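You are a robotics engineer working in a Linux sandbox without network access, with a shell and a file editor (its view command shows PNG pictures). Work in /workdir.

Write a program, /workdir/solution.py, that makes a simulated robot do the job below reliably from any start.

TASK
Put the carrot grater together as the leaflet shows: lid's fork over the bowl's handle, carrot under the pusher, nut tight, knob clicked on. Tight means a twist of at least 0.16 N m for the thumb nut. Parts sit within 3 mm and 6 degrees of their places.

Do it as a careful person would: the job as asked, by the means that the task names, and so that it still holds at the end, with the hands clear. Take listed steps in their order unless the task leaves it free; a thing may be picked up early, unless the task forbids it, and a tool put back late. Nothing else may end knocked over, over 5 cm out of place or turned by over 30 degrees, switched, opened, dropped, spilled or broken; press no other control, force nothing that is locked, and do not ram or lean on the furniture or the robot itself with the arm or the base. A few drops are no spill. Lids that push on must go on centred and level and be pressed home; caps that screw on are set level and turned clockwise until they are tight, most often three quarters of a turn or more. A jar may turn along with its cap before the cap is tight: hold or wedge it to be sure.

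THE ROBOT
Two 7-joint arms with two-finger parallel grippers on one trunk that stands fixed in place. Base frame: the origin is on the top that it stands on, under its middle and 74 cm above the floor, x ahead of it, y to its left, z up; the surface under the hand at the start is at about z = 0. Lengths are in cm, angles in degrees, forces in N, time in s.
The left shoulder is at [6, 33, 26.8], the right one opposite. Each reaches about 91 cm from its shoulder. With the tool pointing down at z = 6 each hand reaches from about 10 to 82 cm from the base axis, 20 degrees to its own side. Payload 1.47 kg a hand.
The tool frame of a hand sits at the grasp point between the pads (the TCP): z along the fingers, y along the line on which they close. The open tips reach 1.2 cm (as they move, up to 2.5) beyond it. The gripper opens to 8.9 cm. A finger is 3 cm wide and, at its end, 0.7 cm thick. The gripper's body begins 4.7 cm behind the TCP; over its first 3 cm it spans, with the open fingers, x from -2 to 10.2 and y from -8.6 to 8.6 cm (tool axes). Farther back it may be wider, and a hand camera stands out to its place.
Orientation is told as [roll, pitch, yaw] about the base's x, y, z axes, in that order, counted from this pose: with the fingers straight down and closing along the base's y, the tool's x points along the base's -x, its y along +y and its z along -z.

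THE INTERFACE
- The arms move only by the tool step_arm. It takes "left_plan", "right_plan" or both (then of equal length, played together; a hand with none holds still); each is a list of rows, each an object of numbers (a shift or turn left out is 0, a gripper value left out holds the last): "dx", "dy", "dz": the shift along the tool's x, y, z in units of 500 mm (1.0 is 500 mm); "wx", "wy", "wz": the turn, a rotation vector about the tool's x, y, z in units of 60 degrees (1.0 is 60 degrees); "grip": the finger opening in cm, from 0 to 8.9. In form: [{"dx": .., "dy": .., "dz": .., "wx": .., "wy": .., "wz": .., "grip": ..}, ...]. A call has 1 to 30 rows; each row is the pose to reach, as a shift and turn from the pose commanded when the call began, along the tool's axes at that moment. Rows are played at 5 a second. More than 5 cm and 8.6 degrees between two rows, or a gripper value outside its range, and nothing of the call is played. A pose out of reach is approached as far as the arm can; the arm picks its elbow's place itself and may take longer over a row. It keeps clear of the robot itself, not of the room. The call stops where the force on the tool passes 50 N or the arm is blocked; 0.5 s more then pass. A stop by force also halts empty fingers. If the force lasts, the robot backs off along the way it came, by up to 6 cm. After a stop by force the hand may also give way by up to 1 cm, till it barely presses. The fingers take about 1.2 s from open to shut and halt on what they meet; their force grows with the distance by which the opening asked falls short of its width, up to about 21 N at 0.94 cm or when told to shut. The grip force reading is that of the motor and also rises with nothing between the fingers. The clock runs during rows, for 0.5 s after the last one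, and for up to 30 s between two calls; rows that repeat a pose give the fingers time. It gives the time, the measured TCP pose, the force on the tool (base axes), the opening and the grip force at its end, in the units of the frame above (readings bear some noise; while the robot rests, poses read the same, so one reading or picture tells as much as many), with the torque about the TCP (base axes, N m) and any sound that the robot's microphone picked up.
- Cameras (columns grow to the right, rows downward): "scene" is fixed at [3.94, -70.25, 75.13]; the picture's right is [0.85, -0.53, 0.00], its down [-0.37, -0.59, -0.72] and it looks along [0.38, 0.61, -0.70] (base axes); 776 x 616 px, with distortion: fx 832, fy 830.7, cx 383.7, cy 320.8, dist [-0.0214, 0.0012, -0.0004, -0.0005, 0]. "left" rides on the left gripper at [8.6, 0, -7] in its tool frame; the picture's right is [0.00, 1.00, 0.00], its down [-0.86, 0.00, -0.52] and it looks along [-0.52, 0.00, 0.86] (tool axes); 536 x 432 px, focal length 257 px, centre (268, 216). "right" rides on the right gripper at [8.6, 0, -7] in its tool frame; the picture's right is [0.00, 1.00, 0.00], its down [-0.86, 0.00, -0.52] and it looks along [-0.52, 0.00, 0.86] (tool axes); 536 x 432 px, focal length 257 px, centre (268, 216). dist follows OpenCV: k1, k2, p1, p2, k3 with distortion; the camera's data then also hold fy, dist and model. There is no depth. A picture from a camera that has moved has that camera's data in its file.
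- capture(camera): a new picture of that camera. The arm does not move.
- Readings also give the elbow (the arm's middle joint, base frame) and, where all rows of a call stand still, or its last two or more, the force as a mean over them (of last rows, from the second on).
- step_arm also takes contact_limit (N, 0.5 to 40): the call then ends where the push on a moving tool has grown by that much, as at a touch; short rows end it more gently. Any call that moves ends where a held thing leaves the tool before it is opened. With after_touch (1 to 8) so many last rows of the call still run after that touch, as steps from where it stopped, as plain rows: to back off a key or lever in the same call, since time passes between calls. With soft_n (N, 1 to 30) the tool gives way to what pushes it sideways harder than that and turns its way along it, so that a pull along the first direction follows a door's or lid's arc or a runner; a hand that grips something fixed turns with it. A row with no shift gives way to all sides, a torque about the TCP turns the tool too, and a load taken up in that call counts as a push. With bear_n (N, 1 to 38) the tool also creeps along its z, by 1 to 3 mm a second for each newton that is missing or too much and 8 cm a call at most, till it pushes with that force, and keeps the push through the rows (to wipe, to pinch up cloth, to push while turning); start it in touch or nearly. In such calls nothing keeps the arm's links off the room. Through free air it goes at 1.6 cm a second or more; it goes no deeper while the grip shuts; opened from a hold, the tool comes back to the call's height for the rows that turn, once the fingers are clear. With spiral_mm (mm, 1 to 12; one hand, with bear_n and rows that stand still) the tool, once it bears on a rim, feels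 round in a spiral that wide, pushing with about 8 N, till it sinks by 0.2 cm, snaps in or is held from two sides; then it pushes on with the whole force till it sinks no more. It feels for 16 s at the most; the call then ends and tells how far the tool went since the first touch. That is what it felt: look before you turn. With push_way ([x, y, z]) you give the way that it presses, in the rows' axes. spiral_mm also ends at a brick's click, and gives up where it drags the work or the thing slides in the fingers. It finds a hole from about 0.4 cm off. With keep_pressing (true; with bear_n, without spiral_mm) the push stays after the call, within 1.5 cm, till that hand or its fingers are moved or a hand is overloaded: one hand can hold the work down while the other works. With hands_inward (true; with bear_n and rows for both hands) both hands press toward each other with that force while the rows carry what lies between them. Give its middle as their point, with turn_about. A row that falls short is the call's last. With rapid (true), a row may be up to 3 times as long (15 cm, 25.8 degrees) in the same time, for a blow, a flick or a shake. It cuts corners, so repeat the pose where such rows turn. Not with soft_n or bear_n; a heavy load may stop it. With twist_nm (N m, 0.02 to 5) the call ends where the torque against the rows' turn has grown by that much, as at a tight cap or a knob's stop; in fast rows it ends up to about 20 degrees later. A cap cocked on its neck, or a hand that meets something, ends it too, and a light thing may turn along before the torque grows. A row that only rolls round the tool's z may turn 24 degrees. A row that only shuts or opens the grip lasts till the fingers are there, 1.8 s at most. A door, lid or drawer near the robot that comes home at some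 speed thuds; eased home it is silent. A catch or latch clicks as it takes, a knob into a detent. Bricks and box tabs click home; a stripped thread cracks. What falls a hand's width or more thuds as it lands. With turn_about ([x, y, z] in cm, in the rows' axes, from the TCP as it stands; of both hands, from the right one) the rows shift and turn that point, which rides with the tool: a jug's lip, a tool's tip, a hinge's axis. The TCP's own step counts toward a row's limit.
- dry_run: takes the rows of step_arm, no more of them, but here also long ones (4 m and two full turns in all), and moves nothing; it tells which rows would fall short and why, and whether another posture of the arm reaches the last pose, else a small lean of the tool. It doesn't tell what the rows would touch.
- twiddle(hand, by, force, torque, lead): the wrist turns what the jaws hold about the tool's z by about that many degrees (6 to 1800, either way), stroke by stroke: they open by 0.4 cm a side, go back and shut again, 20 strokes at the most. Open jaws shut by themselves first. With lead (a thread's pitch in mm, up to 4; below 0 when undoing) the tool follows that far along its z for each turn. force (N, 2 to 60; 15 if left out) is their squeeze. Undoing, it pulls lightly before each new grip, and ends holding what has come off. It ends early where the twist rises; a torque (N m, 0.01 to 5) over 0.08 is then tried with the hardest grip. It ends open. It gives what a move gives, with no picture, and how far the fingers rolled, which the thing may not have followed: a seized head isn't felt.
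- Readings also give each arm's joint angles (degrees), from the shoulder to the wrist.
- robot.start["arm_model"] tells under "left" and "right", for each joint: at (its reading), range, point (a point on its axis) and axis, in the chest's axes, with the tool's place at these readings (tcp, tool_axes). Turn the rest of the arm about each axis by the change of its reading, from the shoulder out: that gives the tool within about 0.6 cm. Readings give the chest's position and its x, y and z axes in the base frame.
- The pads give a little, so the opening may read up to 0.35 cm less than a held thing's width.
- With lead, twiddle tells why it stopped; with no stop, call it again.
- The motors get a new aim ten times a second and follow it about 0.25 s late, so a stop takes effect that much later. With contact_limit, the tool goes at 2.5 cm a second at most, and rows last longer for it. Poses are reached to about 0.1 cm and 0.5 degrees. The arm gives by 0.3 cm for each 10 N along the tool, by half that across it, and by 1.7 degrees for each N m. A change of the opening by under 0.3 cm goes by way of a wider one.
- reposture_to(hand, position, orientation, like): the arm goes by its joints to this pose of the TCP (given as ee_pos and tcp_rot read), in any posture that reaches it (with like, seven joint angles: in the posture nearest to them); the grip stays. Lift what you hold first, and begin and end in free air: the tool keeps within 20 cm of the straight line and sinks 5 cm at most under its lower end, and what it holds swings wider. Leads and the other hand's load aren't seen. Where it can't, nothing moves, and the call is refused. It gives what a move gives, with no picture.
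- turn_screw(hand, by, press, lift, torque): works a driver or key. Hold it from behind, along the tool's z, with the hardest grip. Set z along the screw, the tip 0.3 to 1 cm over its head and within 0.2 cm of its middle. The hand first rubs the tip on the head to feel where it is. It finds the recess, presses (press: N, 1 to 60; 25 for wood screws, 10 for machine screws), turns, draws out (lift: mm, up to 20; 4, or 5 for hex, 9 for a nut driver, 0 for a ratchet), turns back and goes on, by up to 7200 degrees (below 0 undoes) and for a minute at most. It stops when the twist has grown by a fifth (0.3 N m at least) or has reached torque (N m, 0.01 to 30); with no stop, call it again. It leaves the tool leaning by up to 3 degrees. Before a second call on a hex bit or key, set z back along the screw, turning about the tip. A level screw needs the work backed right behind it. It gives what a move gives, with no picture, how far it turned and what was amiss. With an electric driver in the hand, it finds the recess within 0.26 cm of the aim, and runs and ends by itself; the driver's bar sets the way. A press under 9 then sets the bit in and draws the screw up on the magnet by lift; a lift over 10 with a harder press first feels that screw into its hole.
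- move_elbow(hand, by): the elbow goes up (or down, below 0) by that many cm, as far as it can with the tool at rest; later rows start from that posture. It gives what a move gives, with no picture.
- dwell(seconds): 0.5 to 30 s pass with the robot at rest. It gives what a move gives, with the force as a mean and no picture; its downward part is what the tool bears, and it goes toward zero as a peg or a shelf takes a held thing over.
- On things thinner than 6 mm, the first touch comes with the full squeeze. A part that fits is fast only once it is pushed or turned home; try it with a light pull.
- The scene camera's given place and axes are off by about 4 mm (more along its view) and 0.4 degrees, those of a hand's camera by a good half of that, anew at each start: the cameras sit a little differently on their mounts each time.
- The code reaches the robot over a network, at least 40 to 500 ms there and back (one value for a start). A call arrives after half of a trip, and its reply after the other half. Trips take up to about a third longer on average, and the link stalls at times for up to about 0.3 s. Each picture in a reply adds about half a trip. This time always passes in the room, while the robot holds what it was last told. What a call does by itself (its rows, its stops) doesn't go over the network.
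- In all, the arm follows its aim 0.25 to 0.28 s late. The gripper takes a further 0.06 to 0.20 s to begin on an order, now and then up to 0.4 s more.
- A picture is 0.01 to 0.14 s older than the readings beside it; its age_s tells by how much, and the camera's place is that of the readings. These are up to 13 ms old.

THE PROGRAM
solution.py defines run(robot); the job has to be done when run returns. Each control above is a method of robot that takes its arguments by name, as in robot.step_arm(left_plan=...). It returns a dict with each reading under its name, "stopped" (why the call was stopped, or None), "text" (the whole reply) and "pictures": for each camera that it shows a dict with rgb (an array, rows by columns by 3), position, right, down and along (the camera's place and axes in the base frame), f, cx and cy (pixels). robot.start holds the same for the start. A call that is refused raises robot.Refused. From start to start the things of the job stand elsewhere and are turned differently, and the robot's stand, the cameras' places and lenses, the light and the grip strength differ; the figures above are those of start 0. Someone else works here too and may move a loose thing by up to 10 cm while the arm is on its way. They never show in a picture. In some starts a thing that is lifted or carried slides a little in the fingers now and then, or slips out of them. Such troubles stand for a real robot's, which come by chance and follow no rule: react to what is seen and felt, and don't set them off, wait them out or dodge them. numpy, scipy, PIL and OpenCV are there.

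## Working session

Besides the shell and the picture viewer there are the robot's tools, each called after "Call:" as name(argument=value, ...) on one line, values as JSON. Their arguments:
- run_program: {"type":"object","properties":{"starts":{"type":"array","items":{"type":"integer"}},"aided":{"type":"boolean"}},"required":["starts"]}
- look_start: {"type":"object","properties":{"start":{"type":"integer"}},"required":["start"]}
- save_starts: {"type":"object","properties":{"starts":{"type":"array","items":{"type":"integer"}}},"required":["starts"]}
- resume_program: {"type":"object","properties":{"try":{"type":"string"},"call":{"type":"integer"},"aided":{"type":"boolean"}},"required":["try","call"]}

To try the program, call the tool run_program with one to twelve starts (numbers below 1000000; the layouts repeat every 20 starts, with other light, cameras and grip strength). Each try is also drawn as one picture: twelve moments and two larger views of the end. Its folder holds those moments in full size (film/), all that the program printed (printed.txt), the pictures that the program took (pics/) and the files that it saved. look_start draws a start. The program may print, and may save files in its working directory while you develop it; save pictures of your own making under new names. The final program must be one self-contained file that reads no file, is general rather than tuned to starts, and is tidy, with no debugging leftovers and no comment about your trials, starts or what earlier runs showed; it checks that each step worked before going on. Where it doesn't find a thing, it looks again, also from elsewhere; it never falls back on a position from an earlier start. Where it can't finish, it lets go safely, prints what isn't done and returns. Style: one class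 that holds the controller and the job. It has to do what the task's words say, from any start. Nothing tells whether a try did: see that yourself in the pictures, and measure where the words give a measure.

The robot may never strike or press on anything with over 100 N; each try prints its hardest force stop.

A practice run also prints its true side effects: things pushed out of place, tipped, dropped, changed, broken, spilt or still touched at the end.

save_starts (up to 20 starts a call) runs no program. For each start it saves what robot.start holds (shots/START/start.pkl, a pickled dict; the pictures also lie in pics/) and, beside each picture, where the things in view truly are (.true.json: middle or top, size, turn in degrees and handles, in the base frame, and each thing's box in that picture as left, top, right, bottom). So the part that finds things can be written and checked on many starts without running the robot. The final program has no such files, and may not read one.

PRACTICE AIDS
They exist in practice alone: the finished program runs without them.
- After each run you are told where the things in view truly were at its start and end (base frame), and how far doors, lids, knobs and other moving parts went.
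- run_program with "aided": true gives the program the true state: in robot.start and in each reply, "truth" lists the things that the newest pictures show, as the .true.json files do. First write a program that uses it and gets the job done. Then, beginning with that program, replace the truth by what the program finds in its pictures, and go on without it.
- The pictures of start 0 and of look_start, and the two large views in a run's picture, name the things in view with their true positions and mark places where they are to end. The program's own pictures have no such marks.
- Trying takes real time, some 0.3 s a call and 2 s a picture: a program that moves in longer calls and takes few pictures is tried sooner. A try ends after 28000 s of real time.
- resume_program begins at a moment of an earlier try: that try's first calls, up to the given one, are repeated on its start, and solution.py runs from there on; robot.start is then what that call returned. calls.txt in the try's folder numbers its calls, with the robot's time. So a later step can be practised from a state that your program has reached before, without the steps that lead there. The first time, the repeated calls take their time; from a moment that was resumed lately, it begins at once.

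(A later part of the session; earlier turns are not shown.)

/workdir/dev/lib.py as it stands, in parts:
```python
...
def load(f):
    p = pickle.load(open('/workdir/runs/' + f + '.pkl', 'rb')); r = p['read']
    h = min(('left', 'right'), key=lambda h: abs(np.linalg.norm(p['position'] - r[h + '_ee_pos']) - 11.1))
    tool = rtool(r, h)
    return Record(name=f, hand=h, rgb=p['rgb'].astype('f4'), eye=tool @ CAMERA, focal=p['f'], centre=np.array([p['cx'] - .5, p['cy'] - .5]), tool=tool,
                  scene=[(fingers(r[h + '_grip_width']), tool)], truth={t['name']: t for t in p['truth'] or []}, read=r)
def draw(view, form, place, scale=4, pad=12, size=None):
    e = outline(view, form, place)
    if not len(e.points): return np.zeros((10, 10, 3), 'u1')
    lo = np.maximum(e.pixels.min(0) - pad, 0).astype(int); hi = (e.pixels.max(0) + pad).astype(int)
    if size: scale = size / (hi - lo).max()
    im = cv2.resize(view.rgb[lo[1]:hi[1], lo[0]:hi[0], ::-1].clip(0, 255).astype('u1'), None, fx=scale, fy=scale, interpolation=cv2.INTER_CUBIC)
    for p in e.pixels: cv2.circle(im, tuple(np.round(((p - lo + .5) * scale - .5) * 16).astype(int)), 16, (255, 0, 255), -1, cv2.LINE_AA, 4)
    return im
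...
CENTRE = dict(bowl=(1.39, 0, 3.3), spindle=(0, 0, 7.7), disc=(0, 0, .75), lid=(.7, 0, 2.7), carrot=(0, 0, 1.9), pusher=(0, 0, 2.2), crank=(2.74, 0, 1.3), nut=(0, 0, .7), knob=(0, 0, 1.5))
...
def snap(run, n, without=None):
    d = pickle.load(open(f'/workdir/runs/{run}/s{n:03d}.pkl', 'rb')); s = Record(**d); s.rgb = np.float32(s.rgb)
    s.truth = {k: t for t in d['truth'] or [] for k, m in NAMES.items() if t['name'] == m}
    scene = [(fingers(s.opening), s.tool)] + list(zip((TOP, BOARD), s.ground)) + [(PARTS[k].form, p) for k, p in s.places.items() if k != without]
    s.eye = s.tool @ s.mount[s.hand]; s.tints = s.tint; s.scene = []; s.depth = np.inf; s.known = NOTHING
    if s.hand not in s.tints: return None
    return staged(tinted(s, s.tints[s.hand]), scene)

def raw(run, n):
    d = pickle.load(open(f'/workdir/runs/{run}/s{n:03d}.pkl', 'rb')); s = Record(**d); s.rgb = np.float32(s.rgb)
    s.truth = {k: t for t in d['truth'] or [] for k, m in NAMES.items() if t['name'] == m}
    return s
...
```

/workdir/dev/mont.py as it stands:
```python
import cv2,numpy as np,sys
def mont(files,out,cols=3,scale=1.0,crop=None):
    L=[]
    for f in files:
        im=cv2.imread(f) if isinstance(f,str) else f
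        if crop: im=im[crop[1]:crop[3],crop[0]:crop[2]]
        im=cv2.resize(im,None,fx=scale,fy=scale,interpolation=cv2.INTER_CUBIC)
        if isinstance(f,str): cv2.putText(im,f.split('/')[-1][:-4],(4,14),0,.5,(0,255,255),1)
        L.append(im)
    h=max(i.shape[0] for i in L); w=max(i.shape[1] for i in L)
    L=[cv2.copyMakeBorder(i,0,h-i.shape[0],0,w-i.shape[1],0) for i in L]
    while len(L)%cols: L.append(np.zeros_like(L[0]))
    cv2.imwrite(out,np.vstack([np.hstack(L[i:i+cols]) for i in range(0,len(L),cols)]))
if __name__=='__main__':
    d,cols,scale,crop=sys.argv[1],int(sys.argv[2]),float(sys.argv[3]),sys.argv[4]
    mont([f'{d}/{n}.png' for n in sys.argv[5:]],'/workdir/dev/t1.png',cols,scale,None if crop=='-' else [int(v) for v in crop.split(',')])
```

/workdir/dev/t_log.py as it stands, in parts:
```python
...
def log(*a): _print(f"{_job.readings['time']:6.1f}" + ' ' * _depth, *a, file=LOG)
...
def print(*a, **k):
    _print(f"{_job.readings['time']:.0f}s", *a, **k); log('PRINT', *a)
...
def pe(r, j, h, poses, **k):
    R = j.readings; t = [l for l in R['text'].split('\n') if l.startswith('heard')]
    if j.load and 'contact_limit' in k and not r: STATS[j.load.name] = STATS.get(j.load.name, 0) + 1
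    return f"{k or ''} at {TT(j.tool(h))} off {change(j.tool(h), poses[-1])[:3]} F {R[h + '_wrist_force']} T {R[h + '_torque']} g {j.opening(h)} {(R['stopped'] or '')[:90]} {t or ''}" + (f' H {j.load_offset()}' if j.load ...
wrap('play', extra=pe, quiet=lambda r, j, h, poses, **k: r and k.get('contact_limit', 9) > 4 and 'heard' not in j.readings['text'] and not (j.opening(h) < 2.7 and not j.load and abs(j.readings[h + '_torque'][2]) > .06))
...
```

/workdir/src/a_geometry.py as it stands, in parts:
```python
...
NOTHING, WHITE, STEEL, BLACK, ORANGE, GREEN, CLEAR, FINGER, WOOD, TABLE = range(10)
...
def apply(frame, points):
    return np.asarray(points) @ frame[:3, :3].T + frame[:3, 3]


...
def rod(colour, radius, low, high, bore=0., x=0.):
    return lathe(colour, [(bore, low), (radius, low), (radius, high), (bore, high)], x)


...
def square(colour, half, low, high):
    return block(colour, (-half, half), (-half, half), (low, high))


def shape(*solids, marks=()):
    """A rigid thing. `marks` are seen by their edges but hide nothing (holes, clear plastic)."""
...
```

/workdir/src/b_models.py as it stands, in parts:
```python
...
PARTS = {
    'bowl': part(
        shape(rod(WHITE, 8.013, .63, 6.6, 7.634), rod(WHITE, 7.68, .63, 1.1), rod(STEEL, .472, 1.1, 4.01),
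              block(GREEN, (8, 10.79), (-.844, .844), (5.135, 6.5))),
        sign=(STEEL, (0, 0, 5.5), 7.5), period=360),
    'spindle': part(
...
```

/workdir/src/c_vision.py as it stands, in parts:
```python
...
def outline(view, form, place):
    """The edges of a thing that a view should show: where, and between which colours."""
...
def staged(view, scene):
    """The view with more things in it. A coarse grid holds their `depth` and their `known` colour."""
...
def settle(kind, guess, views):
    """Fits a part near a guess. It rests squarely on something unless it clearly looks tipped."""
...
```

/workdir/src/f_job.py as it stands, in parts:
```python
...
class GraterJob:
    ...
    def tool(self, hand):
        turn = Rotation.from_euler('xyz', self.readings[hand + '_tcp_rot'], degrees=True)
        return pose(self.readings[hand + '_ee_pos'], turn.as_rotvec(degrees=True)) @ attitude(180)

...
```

```bash
cd /workdir; export OMP_NUM_THREADS=1 OPENBLAS_NUM_THREADS=1; cat > /tmp/a.py <<'E'
exec(open('/workdir/dev/lib.py').read())
ims=[]
hub=shape(rod(ORANGE, 1.495, .31, 1.52), marks=[square(ORANGE, .624, 1.52, 1.52)])
for run,n in [('23',24),('23',25),('23',26),('23',27),('23',28),('23',47),('23',48),('23',50)]:
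    v=snap('033_start'+run,n,'disc')
    p=v.tool@v.load[1] if v.load else settle(PARTS['disc'],v.places['disc'],[v]).pose
    ims.append(draw(v,hub,p,size=400,pad=6))
mont(ims,'/workdir/pics/a.png',4)
E
python3 /tmp/a.py
```

```text
(no output)
```

View /workdir/pics/a.png

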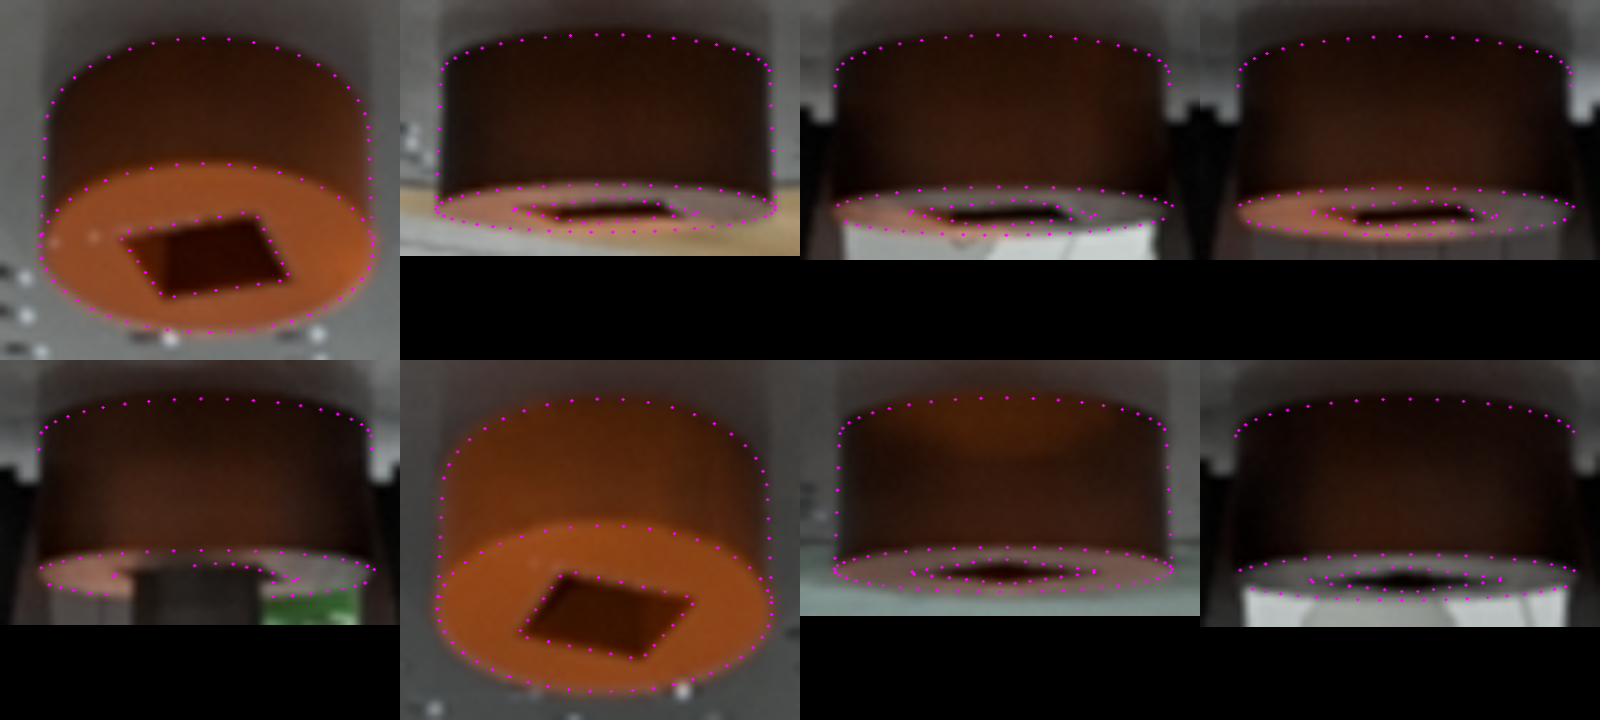

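```bash
cd /workdir; sed -i "s/{(R\['stopped'\] or '')\[:90\]}/{(R['stopped'] or '').replace('the force on the tool changed by as much as was asked', 'touch')[:45]}/" dev/t_log.py; cat > dev/lg <<'E'
#!/bin/bash
# usage: lg run from to [n]
sed -n "/$2/,/$3/p" /workdir/runs/$1/log.txt | sed -E "s/stopped in row ([0-9]+) \([a-z]+ hand\): the force on the tool changed by as much as was asked; the */r\1 /; s/\{'contact_limit': ([0-9.]+)\}/c\1/; s/fit_held rec rec \[[^]]*\] h[-0-9]+ t[-0-9]+ <1> = /held /; s/settle rec \[[^]]*\] y[-0-9.]+ l[0-9.]+ /settle /; s/ +/ /g" | cut -c1-220 | head -${4:-100}
E
chmod +x dev/lg; dev/lg 033_start25 "install crank" "install nut" 64
```

```text
 457.5 > install crank
 457.5 > pick crank
 457.5 plan crank = plan(right [ 12.34 -22.62 3.1 ] h104 t30 -> [ 39.47 -16.25 17.81] h60 t30 spare 2.2 cost 1.3) 
 476.2 #52 right [ 12.49 -22.71 7.96] h104 t30 TRUE [14.4, -25.1, 1.3] y-46.0 t0
 476.2 settle <1> = fit([ 12.46 -23.1 -0.05] y-46.4 l0.0 s0.54 e237 sc0.92) 
 476.2 plan crank = plan(right [ 12.34 -22.62 3.1 ] h104 t30 -> [ 39.47 -16.25 17.81] h60 t30 spare 2.2 cost 1.1) 
 482.1 #53 right [ 12.23 -22.66 3.09] h104 t30 TRUE [14.4, -25.1, 1.3] y-46.0 t0
 482.1 settle <1> = fit([ 12.49 -23.2 -0.04] y-46.2 l0.0 s0.54 e168 sc0.84) 
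 484.3 set_grip right 0 = None 2.4 F 27.8
 486.8 #54 right [ 12.34 -22.5 8.14] h104 t30 TRUE [14.3, -25.1, 6.3] y-47.0 t0
 486.8 held fit([ 1.05 -0.02 3.02] y29.5 l150.0 s0.67 e119) moved [-0.02 -0.02 0.02 0.16 -0.12 -0.01]
 486.8 > insert 
 497.9 #55 right [ 39.22 -16.03 21.96] h87 t30 TRUE [40.3, -19.1, 20.0] y-67.0 t2
 497.9 held fit([ 1.06 -0.02 3.03] y29.8 l149.5 s0.70 e111) moved [ 0.01 -0. 0. -0.07 0.53 0.03]
 497.9 refit spindle <1> <1> = True fit([ 39.25 -16.93 1.86] y29.1 l1.4 s0.64 e144)
 505.6 play right <36> = False c2.5 at [ 39.3 -16. 19.02] h89 t31 off [-0.06 0. -1.47] F [-0.2, -1.3, 0.2] T [0.01, 0.0, 0.01] g 2.4 r25 H [ 0.07 -0.02 1.22]
 506.5 #56 right [ 39.17 -15.94 19.51] h89 t31 TRUE [40.3, -19.0, 17.7] y-65.0 t1
 506.5 held fit([ 1.06 -0.02 3.03] y30.0 l149.1 s0.71 e111) moved [ 0. -0. 0. -0.05 0.41 0.06]
 506.5 refit spindle <1> <1> = True fit([ 39.25 -16.93 1.86] y24.8 l1.6 s0.69 e102)
 511.1 play right <19> = False c2.5 at [ 39.29 -15.91 19.1 ] h85 t31 off [-0.03 -0.03 -1.55] F [0.7, -1.0, 1.0] T [0.0, 0.01, -0.02] g 2.4 r8 H [0.02 0.02 1.3 ]
 512.1 #57 right [ 39.32 -15.85 19.46] h85 t31 TRUE [40.2, -19.0, 17.6] y-69.0 t1
 512.1 held fit([ 1.06 -0.02 3.03] y29.9 l148.9 s0.71 e110) moved [ 0. -0. 0. 0.03 0.22 0.03]
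 512.1 refit spindle <1> <1> = True fit([ 39.25 -16.93 1.86] y26.4 l1.9 s0.69 e96)
 516.8 play right <20> = False c2.5 at [ 39.2 -15.84 19.1 ] h86 t31 off [ 0.06 0.05 -1.55] F [0.3, -1.8, 0.7] T [-0.1, -0.02, 0.01] g 2.4 r8 H [-0.06 0.02 1.3 ]
 517.8 #58 right [ 39.17 -15.82 19.52] h86 t31 TRUE [40.2, -18.9, 17.7] y-68.0 t1
 517.8 held fit([ 1.06 -0.03 3.04] y29.8 l148.8 s0.71 e110) moved [-0. -0.01 0.01 0.05 0.06 0.12]
 517.8 refit spindle <1> <1> = True fit([ 39.24 -16.93 1.86] y25.7 l2.0 s0.66 e100)
 522.2 play right <20> = False c2.5 at [ 39.09 -15.89 19.08] h89 t31 off [ 0.05 -0.03 -1.53] F [1.2, -1.5, 0.5] T [-0.04, -0.03, 0.01] g 2.4 r9 H [-0.05 -0.06 1.28]
 523.2 #59 right [ 39. -15.88 19.38] h89 t31 TRUE [40.2, -18.9, 17.6] y-65.0 t0
 523.2 held fit([ 1.06 -0.03 3.04] y30.0 l148.7 s0.73 e109) moved [-0. 0. 0.01 -0.01 0.11 0.15]
 523.2 refit spindle <1> <1> = True fit([ 39.24 -16.93 1.86] y27.1 l1.8 s0.72 e90)
 528.0 play right <20> = False c2.5 at [ 39.23 -15.8 19.08] h84 t31 off [-0.05 0.06 -1.53] F [0.4, -2.3, 1.5] T [-0.12, -0.03, 0.03] g 2.4 r9 H [0.06 0.09 1.28]
 529.0 #60 right [ 39.15 -15.82 19.49] h84 t31 TRUE [40.0, -19.0, 17.7] y-70.0 t0
 529.0 held fit([ 1.06 -0.03 3.04] y29.9 l148.6 s0.70 e109) moved [-0. -0. 0. 0.04 0.11 0.02]
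 529.0 refit spindle <1> <1> = True fit([ 39.24 -16.93 1.86] y25.6 l2.0 s0.66 e99)
 533.6 play right <20> = False c2.5 at [ 39.18 -15.88 19.05] h86 t31 off [ 0.02 -0.1 -1.5 ] F [0.7, 0.1, 1.0] T [-0.04, -0.01, -0.01] g 2.4 r9 H [-0.03 -0.05 1.25]
 534.5 #61 right [ 39.24 -15.89 19.45] h86 t31 TRUE [40.3, -19.0, 17.6] y-68.0 t1
 534.5 held fit([ 1.06 -0.03 3.05] y29.9 l148.6 s0.68 e109) moved [-0. -0. 0. 0.03 0.02 0.11]
 534.5 refit spindle <1> <1> = True fit([ 39.24 -16.93 1.86] y25.2 l2.1 s0.68 e99)
 539.4 play right <20> = False c2.5 at [ 39.12 -15.78 19.05] h93 t32 off [-0.09 -0. -1.5 ] F [0.9, -1.4, 0.3] T [-0.05, -0.06, -0.01] g 2.4 r9 H [-0.01 -0.02 1.25]
 540.4 #62 right [ 39.12 -15.72 19.37] h93 t32 TRUE [40.4, -18.7, 17.6] y-62.0 t0
 540.4 held fit([ 1.06 -0.03 3.05] y29.9 l148.6 s0.75 e109) moved [-0. 0. 0. 0.04 -0.08 0.16]
 540.4 refit spindle <1> <1> = True fit([ 39.23 -16.93 1.86] y27.7 l2.5 s0.71 e88)
 544.2 play right <20> = False c2.5 at [ 39.33 -15.73 19.37] h81 t31 off [-0.03 0. -1.82] F [-0.2, -3.7, 0.7] T [-0.13, -0.03, -0.01] g 2.4 r2 H [ 0.14 -0.01 1.57]
 545.2 #63 right [ 39.32 -15.69 19.65] h81 t31 TRUE [40.1, -18.9, 17.9] y-73.0 t0
 545.2 held fit([ 1.05 -0.03 3.05] y29.8 l148.8 s0.77 e109) moved [-0. -0. 0. 0.06 -0.13 0.13]
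 545.2 refit spindle <1> <1> = True fit([ 39.23 -16.93 1.86] y28.2 l2.5 s0.69 e104)
 549.1 play right <20> = False c2.5 at [ 39.2 -15.6 19.66] h92 t32 off [-0.02 0.14 -2.11] F [0.8, -4.8, -0.8] T [-0.12, -0.03, 0.03] g 2.4 r3 H [0.06 0.08 1.86]
 550.0 #64 right [ 39.14 -15.45 20.07] h93 t31 TRUE [40.5, -18.4, 18.2] y-62.0 t0
 550.0 held fit([ 1.05 -0.03 3.06] y29.7 l148.8 s0.74 e109) moved [-0. -0. 0. 0.09 -0.03 0.15]
 550.0 refit spindle <1> <1> = True fit([ 39.23 -16.93 1.86] y28.3 l2.4 s0.67 e111)
 555.7 play right <23> = False c2.5 at [ 39.18 -15.8 19.06] h86 t31 off [ 0.01 -0.2 -1.51] F [0.6, 0.3, -0.1] T [-0.04, -0.05, -0.01] g 2.4 r13 H [ 0.01 -0.05 1.25]
 556.7 #65 right [ 39.1 -15.77 19.55] h86 t31 TRUE [40.1, -18.9, 17.7] y-68.0 t1
 556.7 held fit([ 1.05 -0.02 3.06] y29.7 l148.8 s0.73 e108) moved [-0. 0. 0. 0.03 -0.03 0.11]
 556.7 refit spindle <1> <1> = True fit([ 39.23 -16.93 1.86] y27.7 l2.7 s0.67 e102)
 561.2 play right <20> = False c2.5 at [ 38.95 -15.62 19.35] h100 t32 off [-0.05 0.07 -1.8 ] F [3.1, -4.2, -0.3] T [-0.14, -0.06, 0.03] g 2.4 r5 H [-0.07 0.01 1.55]
 562.1 #66 right [ 38.92 -15.63 19.77] h100 t31 TRUE [40.6, -18.4, 17.9] y-54.0 t0
 562.1 held fit([ 1.04 -0.03 3.06] y29.5 l149.0 s0.73 e110) moved [-0. -0.01 0.01 0.1 -0.15 0.18]
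 562.1 refit spindle <1> <1> = True fit([ 39.23 -16.93 1.86] y26.9 l2.6 s0.74 e112)
 567.8 play right <20> = False c2.5 at [ 39.34 -15.69 19.15] h78 t31 off [ 0.06 -0.11 -1.59] F [0.1, -0.1, 1.2] T [-0.02, 0.0, 0.0] g 2.4 r8 H [0.1 0.04 1.34]
 568.8 #67 right [ 39.25 -15.67 19.53] h78 t31 TRUE [39.7, -18.9, 17.7] y-77.0 t1
 568.8 held fit([ 1.04 -0.03 3.07] y29.2 l149.0 s0.73 e109) moved [-0. 0.01 0. 0.1 0.03 0.04]
 568.8 refit spindle <1> <1> = True fit([ 39.23 -16.93 1.86] y23.3 l2.8 s0.65 e101)
 573.0 play right <21> = False c2.5 at [ 39.2 -15.54 19.58] h101 t31 off [ 0.03 -0.04 -2.02] F [-1.3, -3.6, 1.5] T [-0.12, 0.1, -0.03] g 2.4 r3 H [0.13 0.09 1.77]
```

```bash
cd /workdir; export OMP_NUM_THREADS=1 OPENBLAS_NUM_THREADS=1; cat dev/held.py; cat > /tmp/a.py <<'E'
exec(open('/workdir/dev/lib.py').read())
for n in list(range(49,70)):
    s=raw('033_start25',n); T=s.truth
    o=f'{n} '
    if 'spindle' in T: o+=f"sp true {T['spindle']['centre']} y{T['spindle']['yaw']} t{T['spindle']['tilt']} bel {apply(s.places['spindle'],(0,0,7.7))} top {apply(s.places['spindle'],(0,0,14))}"
    if 'bowl' in T: o+=f" bowl {T['bowl']['centre']} {apply(s.places['bowl'],CENTRE['bowl'])}"
    if s.load: o+=f" crank {T['crank']['centre']} {apply(s.tool@s.load[1],CENTRE['crank'])}"
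    print(o)
ims=[]
for n in (55,56,60,66):
    v=snap('033_start25',n,'spindle'); p=v.tool@v.load[1]
    im=cv2.resize(v.rgb[100:330,150:390,::-1].astype('u1'),None,fx=3,fy=3,interpolation=cv2.INTER_CUBIC)
    v2=staged(v,[(PARTS['crank'].form,p)])
    for e,c in ((outline(v,PARTS['crank'].form,p),(255,0,255)),(outline(v2,PARTS['spindle'].form,raw('033_start25',n+1).places['spindle']),(255,255,0))):
        for q in e.pixels: cv2.circle(im,tuple(np.round(((q-(150,100)+.5)*3-.5)*16).astype(int)),14,c,-1,cv2.LINE_AA,4)
    ims.append(im)
mont(ims,'/workdir/pics/a.png',2)
E
python3 /tmp/a.py
```

```text
import sys; sys.path.insert(0,'/workdir/dev')
from lib import *
np.set_printoptions(precision=2)
for run in sys.argv[1:]:
    last=None;n=0
    for f in sorted(glob.glob(f'/workdir/runs/{run}/s*.pkl')):
        d=pickle.load(open(f,'rb'))
        if not d['load']: last=None; continue
        name,grip=d['load']; n=n+1 if name==last else 0; last=name
        t=[t for t in d['truth'] or [] if t['name']==NAMES[name]]
        if t and n<3: print(run[4:],f[-7:-4],name,'true in tool',apply(inverse(d['tool']),t[0]['centre']),'believed',apply(grip,CENTRE[name]),'tilt',t[0]['tilt'],round(lean(d['tool']@grip),1))
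49 sp true [39.2, -16.8, 9.5] y29.0 t1 bel [ 39.226 -17.007   9.559] top [ 39.223 -17.014  15.859] bowl [39.2, -18.4, 4.3] [ 39.212 -18.346   4.249]
50 sp true [39.2, -16.8, 9.5] y29.0 t1 bel [ 39.226 -17.007   9.559] top [ 39.223 -17.014  15.859] bowl [39.2, -18.4, 4.3] [ 39.212 -18.346   4.249]
51 sp true [39.2, -16.8, 9.5] y29.0 t1 bel [ 39.226 -17.007   9.559] top [ 39.223 -17.014  15.859] bowl [39.2, -18.4, 4.3] [ 39.212 -18.346   4.249]
52 sp true [39.2, -16.8, 9.5] y29.0 t1 bel [ 39.236 -16.78    9.557] top [ 39.219 -16.657  15.855] bowl [39.2, -18.4, 4.3] [ 39.233 -18.332   4.249]
53 sp true [39.2, -16.8, 9.5] y29.0 t1 bel [ 39.236 -16.78    9.557] top [ 39.219 -16.657  15.855] bowl [39.2, -18.4, 4.3] [ 39.233 -18.332   4.249]
54 sp true [39.2, -16.8, 9.5] y29.0 t1 bel [ 39.236 -16.78    9.557] top [ 39.219 -16.657  15.855] bowl [39.2, -18.4, 4.3] [ 39.233 -18.332   4.249] crank [14.3, -25.1, 6.3] [ 14.378 -25.043   6.305]
55 sp true [39.2, -16.8, 9.5] y29.0 t1 bel [ 39.236 -16.78    9.557] top [ 39.219 -16.657  15.855] bowl [39.2, -18.4, 4.3] [ 39.233 -18.332   4.249] crank [40.3, -19.1, 20.0] [ 40.405 -19.077  20.111]
56 sp true [39.2, -16.8, 9.5] y28.0 t2 bel [ 39.225 -16.739   9.556] top [ 39.204 -16.584  15.854] bowl [39.2, -18.4, 4.3] [ 39.233 -18.332   4.249] crank [40.3, -19.0, 17.7] [ 40.479 -18.957  17.664]
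57 sp true [39.2, -16.8, 9.5] y28.0 t2 bel [ 39.203 -16.714   9.555] top [ 39.166 -16.538  15.852] bowl [39.2, -18.4, 4.3] [ 39.233 -18.332   4.249] crank [40.2, -19.0, 17.6] [ 40.375 -18.984  17.617]
58 sp true [39.2, -16.8, 9.5] y28.0 t2 bel [ 39.212 -16.681   9.554] top [ 39.183 -16.478  15.851] bowl [39.2, -18.3, 4.3] [ 39.233 -18.332   4.249] crank [40.2, -18.9, 17.7] [ 40.303 -18.937  17.676]
59 sp true [39.1, -16.8, 9.5] y28.0 t2 bel [ 39.16  -16.672   9.553] top [ 39.092 -16.462  15.849] bowl [39.2, -18.3, 4.3] [ 39.233 -18.332   4.249] crank [40.2, -18.9, 17.6] [ 40.294 -18.946  17.544]
60 sp true [39.2, -16.7, 9.5] y28.0 t2 bel [ 39.138 -16.707   9.554] top [ 39.053 -16.525  15.851] bowl [39.2, -18.3, 4.3] [ 39.233 -18.332   4.249] crank [40.0, -19.0, 17.7] [ 40.156 -18.999  17.647]
61 sp true [39.2, -16.8, 9.5] y27.0 t2 bel [ 39.176 -16.665   9.553] top [ 39.123 -16.449  15.849] bowl [39.2, -18.3, 4.3] [ 39.233 -18.332   4.249] crank [40.3, -19.0, 17.6] [ 40.356 -19.02   17.572]
62 sp true [39.1, -16.7, 9.5] y27.0 t2 bel [ 39.173 -16.651   9.552] top [ 39.122 -16.424  15.848] bowl [39.2, -18.3, 4.3] [ 39.233 -18.332   4.249] crank [40.4, -18.7, 17.6] [ 40.574 -18.744  17.54 ]
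63 sp true [39.2, -16.7, 9.5] y28.0 t2 bel [ 39.131 -16.606   9.55 ] top [ 39.045 -16.343  15.844] bowl [39.2, -18.3, 4.3] [ 39.233 -18.332   4.249] crank [40.1, -18.9, 17.9] [ 40.153 -18.928  17.802]
64 sp true [39.1, -16.5, 9.6] y27.0 t3 bel [ 39.173 -16.601   9.55 ] top [ 39.125 -16.333  15.844] bowl [39.2, -18.2, 4.4] [ 39.233 -18.332   4.249] crank [40.5, -18.4, 18.2] [ 40.568 -18.465  18.212]
65 sp true [39.2, -16.6, 9.5] y27.0 t2 bel [ 39.142 -16.622   9.551] top [ 39.071 -16.371  15.845] bowl [39.2, -18.2, 4.3] [ 39.233 -18.332   4.249] crank [40.1, -18.9, 17.7] [ 40.18  -18.924  17.679]
66 sp true [39.1, -16.6, 9.6] y27.0 t2 bel [ 39.165 -16.568   9.548] top [ 39.114 -16.274  15.841] bowl [39.2, -18.2, 4.3] [ 39.233 -18.332   4.249] crank [40.6, -18.4, 17.9] [ 40.716 -18.447  17.907]
67 sp true [39.2, -16.6, 9.5] y27.0 t2 bel [ 39.109 -16.596   9.549] top [ 39.013 -16.324  15.843] bowl [39.2, -18.2, 4.3] [ 39.233 -18.332   4.249] crank [39.7, -18.9, 17.7] [ 39.804 -18.95   17.647]
68 sp true [39.2, -16.6, 9.5] y27.0 t2 bel [ 39.182 -16.56    9.548] top [ 39.146 -16.26   15.841] bowl [39.2, -18.1, 4.3] [ 39.233 -18.332   4.249] crank [40.9, -18.3, 18.0] [ 41.028 -18.341  17.984]
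69 sp true [39.2, -16.6, 9.5] y26.0 t2 bel [ 39.214 -16.588   9.55 ] top [ 39.207 -16.31   15.844] bowl [39.2, -18.1, 4.3] [ 39.233 -18.332   4.249] crank [39.5, -18.9, 17.8] [ 39.572 -18.999  17.784]
```

View /workdir/pics/a.png

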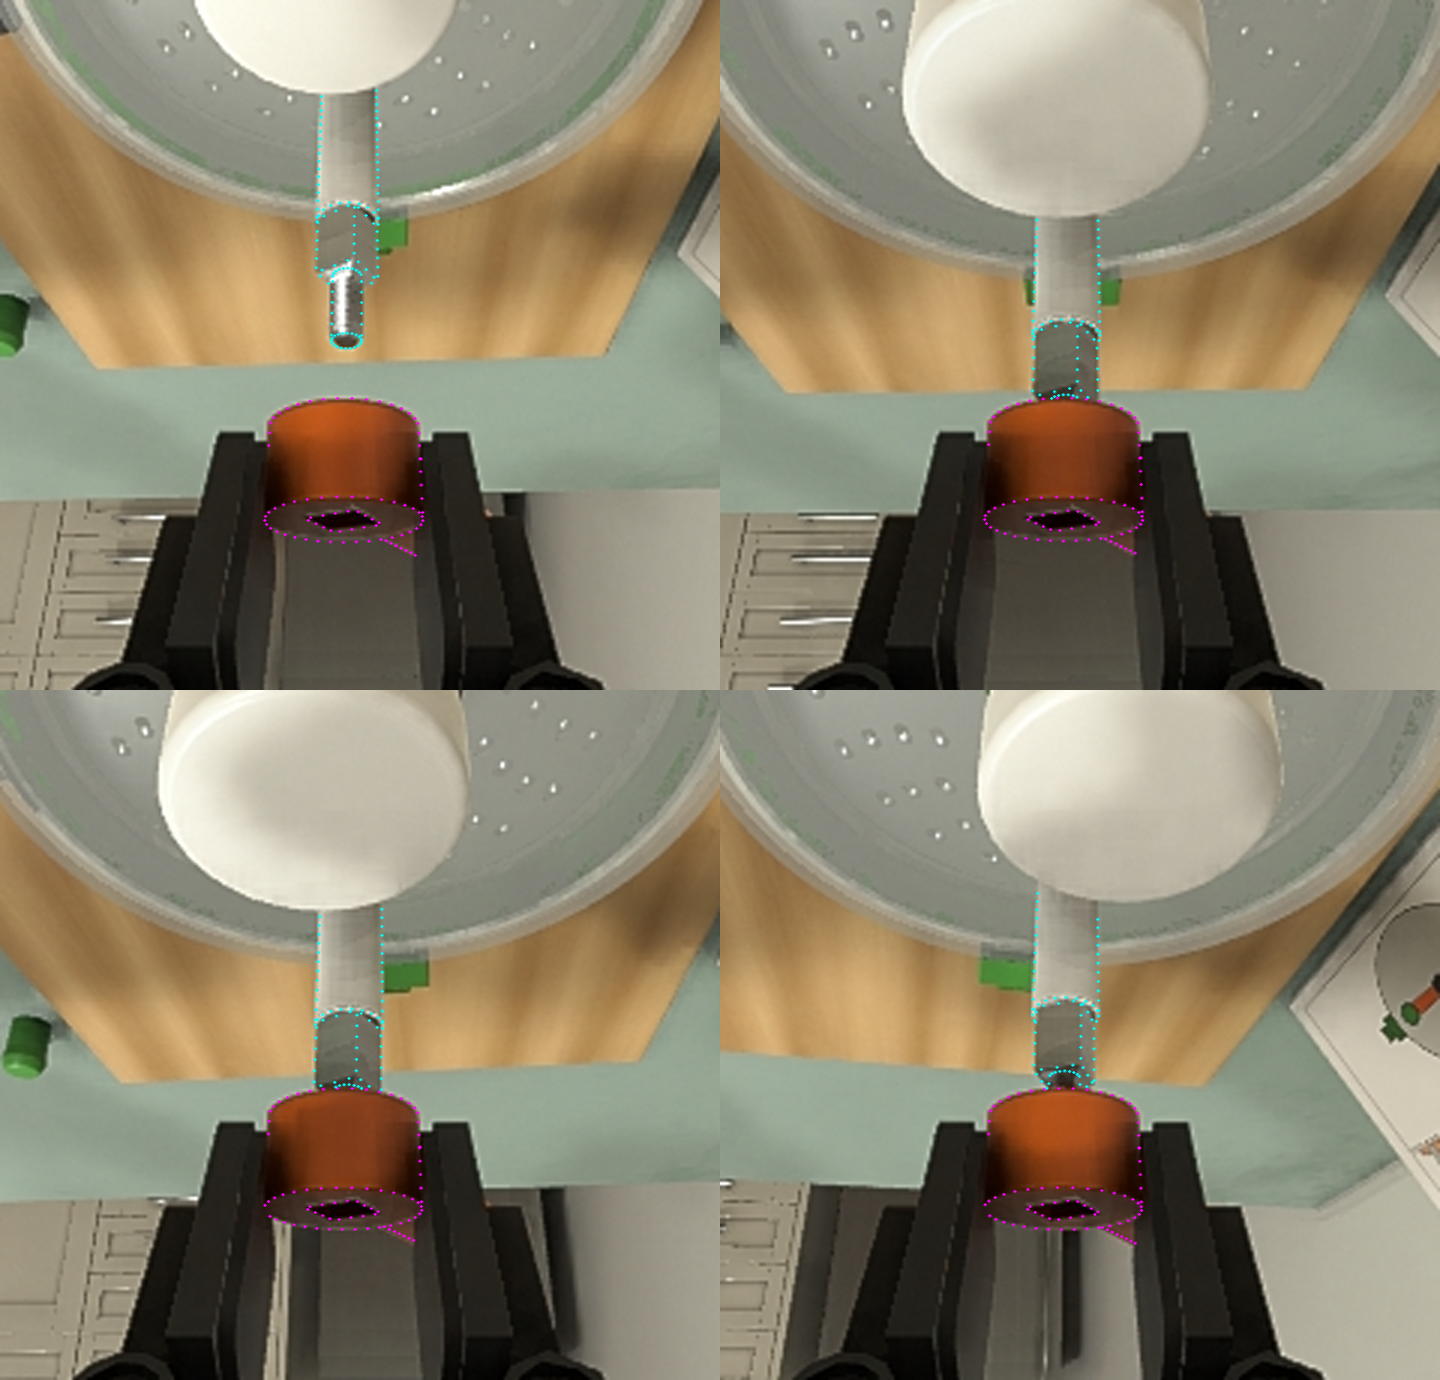

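```bash
cd /workdir; for s in 23 24 25 26 27 28 34 36; do echo "== $s"; grep -E "PRINT|> install" runs/033_start$s/log.txt | awk '{$2="";printf "%s;", $0}' | sed 's/  */ /g; s/install //g'; echo; done; dev/lg 033_start36 "install crank" "install nut" 200 | grep -v "refit spindle" | cut -c1-170 | head -90
```

```text
== 23
109.2 spindle;194.6 disc;338.0 Trouble: row 1 steps farther than a row can; nothing moved.;338.0 disc;359.6 Trouble: the disc slipped out of the fingers.;359.6 disc;480.0 lid;562.0 carrot;727.4 pusher;785.2 crank;859.2 nut;1152.8 knob;1230.5 The grater is put together.;
== 24
112.7 spindle;199.8 disc;231.0 Trouble: the disc is not where it was.;231.0 disc;321.6 lid;405.0 carrot;465.0 pusher;524.5 crank;617.2 nut;931.9 knob;1011.4 The grater is put together.;
== 25
104.9 spindle;188.2 disc;275.6 lid;341.7 carrot;405.7 pusher;457.5 crank;621.8 Trouble: the crank did not go in.;621.8 crank;798.7 Trouble: the crank did not go in.;798.7 crank;972.5 Trouble: the crank did not go in.;972.5 crank;1162.3 Trouble: the crank did not go in.;1162.3 crank;1325.6 nut;1346.6 Trouble: the nut is not where it was.;1346.6 nut;1391.4 Trouble: the hand did not settle over the nut.;1391.4 nut;1405.2 Trouble: the nut is not where it was.;1405.2 nut;1709.2 knob;1786.7 The grater is put together.;
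== 26
111.3 spindle;203.3 disc;308.5 lid;396.3 carrot;474.1 pusher;535.2 crank;612.9 nut;921.0 knob;1002.2 The grater is put together.;
== 27
110.8 spindle;207.3 disc;295.3 lid;377.2 carrot;515.6 pusher;573.4 crank;752.4 Trouble: the crank did not go in.;752.4 crank;877.4 nut;1187.9 knob;1263.3 The grater is put together.;
== 28
111.7 spindle;202.1 disc;345.8 lid;435.0 carrot;505.2 pusher;562.0 crank;723.4 nut;1027.8 knob;1098.0 The grater is put together.;
== 34
115.5 spindle;207.1 disc;278.4 Trouble: the bowl is not where it was.;278.4 disc;362.4 Trouble: the disc slipped out of the fingers.;362.4 disc;415.0 Trouble: the disc is not where it was.;415.0 disc;518.1 Trouble: the bowl is not where it was.;518.1 disc;591.6 Trouble: the disc is not where it was.;591.6 disc;688.2 lid;786.0 carrot;854.1 pusher;908.2 crank;987.3 nut;1317.0 knob;1395.1 The grater is put together.;
== 36
109.6 spindle;205.0 disc;311.5 lid;391.2 carrot;593.6 pusher;665.8 crank;699.8 Trouble: the crank slipped out of the fingers.;699.8 crank;728.4 Trouble: the crank slipped out of the fingers.;728.4 crank;801.7 nut;1092.6 knob;1126.7 Trouble: the knob slipped out of the fingers.;1126.7 knob;1188.6 Trouble: the knob is not where it was.;1188.6 knob;1333.5 Trouble: the knob did not go in.;1333.5 knob;1418.6 Trouble: the knob slipped out of the fingers.;1418.6 knob;1549.8 The grater is put together.;
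 665.8 > install crank
 665.8 > pick crank
 678.4 plan crank = plan(right [ 37.58 -37.17 2.76] h58 t0 -> [34.22 -1.83 17.39] h75 t-0 spare 2.2 cost 0.8) 
 686.5 #57 right [ 37.56 -37.51 7.84] h58 t-0 TRUE [36.7, -39.8, 1.3] y-108.0 t0
 686.5 settle <1> = fit([ 37.53 -37.16 -0.03] y-107.4 l0.0 s0.61 e246 sc0.94) 
 686.5 plan crank = plan(right [ 37.53 -37.16 2.7 ] h58 t-0 -> [34.22 -1.83 17.39] h75 t-0 spare 2.2 cost 0.5) 
 692.1 #58 right [ 37.64 -36.99 2.65] h58 t-0 TRUE [36.7, -39.8, 1.3] y-108.0 t0
 692.1 settle <1> = fit([ 37.52 -37.2 -0.04] y-107.3 l0.0 s0.54 e265 sc0.91) 
 694.0 set_grip right 0 = None 2.3 F 23.8
 699.8 PRINT Trouble: the crank slipped out of the fingers.
 699.8 > install crank
 699.8 > pick crank
 699.8 > search crank
 706.0 #59 right [ 40.37 -37.8 23.56] h-8 t-15 TRUE [36.7, -39.8, 1.3] y-108.0 t0
 706.0 settle <1> = fit([ 35.84 -42.43 -0.04] y70.6 l0.0 s0.38 e146 sc0.60) 
 706.0 settle <1> = fit([ 37.61 -37.25 -0.04] y-108.3 l0.0 s0.64 e143 sc0.95) 
 706.0 locate crank <1> = True 
 706.0 search = True 
 706.0 plan crank = plan(right [ 37.61 -37.25 2.7 ] h-93 t-0 -> [34.22 -1.83 17.39] h-75 t0 spare 2.2 cost 0.8) 
 715.4 #60 right [ 37.68 -37.12 7.66] h-93 t0 TRUE [36.7, -39.8, 1.3] y-108.0 t0
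 715.4 settle <1> = fit([ 37.59 -37.19 -0.03] y-108.0 l0.0 s0.58 e291 sc0.94) 
 715.4 plan crank = plan(right [ 37.59 -37.19 2.71] h-93 t0 -> [34.22 -1.83 17.39] h-75 t0 spare 2.2 cost 0.7) 
 720.5 #61 right [ 37.67 -37.11 2.69] h-93 t0 TRUE [36.7, -39.8, 1.3] y-108.0 t0
 720.5 settle <1> = fit([ 37.61 -37.18 -0.01] y-107.7 l0.0 s0.52 e320 sc0.73) 
 722.2 set_grip right 0 = None 2.3 F 24.2
 728.4 PRINT Trouble: the crank slipped out of the fingers.
 728.4 > install crank
 728.4 > pick crank
 728.4 > search crank
 735.4 #62 right [ 40.49 -37.61 23.7 ] h-7 t-15 TRUE [36.8, -39.7, 1.3] y-110.0 t0
 735.4 settle <1> = fit([ 35.77 -42.23 -0.04] y68.8 l0.0 s0.36 e145 sc0.56) 
 735.4 settle <1> = fit([ 37.68 -37.1 -0.04] y-109.8 l0.0 s0.66 e143 sc0.99) 
 735.4 locate crank <1> = True 
 735.4 search = True 
 735.4 plan crank = plan(right [ 37.7 -36.83 3. ] h85 t15 -> [34.15 -1.57 17.69] h105 t15 spare 2.2 cost 0.9) 
 745.9 #63 right [ 37.7 -36.71 7.98] h85 t15 TRUE [36.8, -39.7, 1.3] y-110.0 t0
 745.9 settle <1> = fit([ 37.65 -37.07 -0.04] y-109.6 l0.0 s0.62 e229 sc0.96) 
 745.9 plan crank = plan(right [ 37.68 -36.81 3. ] h85 t15 -> [34.15 -1.57 17.69] h105 t15 spare 2.2 cost 0.8) 
 751.1 #64 right [ 37.65 -36.85 2.98] h86 t15 TRUE [36.8, -39.7, 1.3] y-110.0 t0
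 751.1 settle <1> = fit([ 37.62 -37.13 -0.03] y-109.7 l0.0 s0.59 e225 sc0.95) 
 752.9 set_grip right 0 = None 2.31 F 24.4
 755.4 #65 right [ 37.75 -36.89 8.01] h86 t15 TRUE [36.9, -39.8, 6.3] y-107.0 t0
 755.4 held fit([ 0.38 -0.04 3.07] y-14.3 l165.5 s0.79 e141) moved [-0.13 -0.04 0.08 -0.4 -0.51 -2.08]
 755.4 > insert 
 768.0 #66 right [33.89 -1.6 21.75] h135 t15 TRUE [35.5, -4.1, 20.1] y-58.0 t0
 768.0 held fit([ 0.38 -0.04 3.08] y-14.6 l165.4 s0.70 e145) moved [ 0. -0. 0.01 0. 0.09 -0.3 ]
 776.0 play right <36> = False c2.5 at [33.83 -1.58 18.76] h142 t15 off [ 0.03 0.02 -1.29] F [1.0, 0.4, -0.2] T [0.03, 0.04, 0.02] g 2.31 r27 H [-0.03 -0.03 1.04]
 776.9 #67 right [33.82 -1.57 19.21] h142 t15 TRUE [35.8, -3.8, 17.5] y-50.0 t0
 776.9 held fit([ 0.38 -0.04 3.08] y-14.8 l165.4 s0.72 e145) moved [-0. -0. 0. 0.02 0.05 -0.08]
 783.2 play right <17> = False c2.5 at [33.82 -1.61 17.6 ] h138 t15 off [ 0.07 0.09 -0.12] F [0.3, 1.2, 0.7] T [-0.02, 0.0, 0.01] g 2.31 r18 H [-0.07 -0.09 -0.13]
 783.2 > let_go 
 786.6 swing_crank right <1> = None 
 789.1 > look_over 
 793.1 #68 right [34.18 -1.91 23.02] h90 t0 TRUE [34.4, -4.7, 15.8] y-86.0 t3
 797.4 #69 right [34.27 -2. 22.93] h15 t0 TRUE [34.4, -4.7, 15.8] y-86.0 t3
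 801.7 #70 right [34.18 -1.97 22.92] h-60 t0 TRUE [34.4, -4.7, 15.8] y-86.0 t3
 801.7 refit lid <3> = True fit([34.2 -1.89 6.29] y-90.4 l0.7 s0.68 e1093)
 801.7 refit bowl <3> = True fit([34.2 -1.94 0.95] y-89.9 l0.0 s0.62 e58)
 801.7 look_over = <3> 
 801.7 height_over_seat crank <3> <2> = -0.03 fit([34.16 -1.88 14.62] y-85.7 l3.3 s0.72 e777)
 801.7 sits crank = True 
 801.7 > install nut
```

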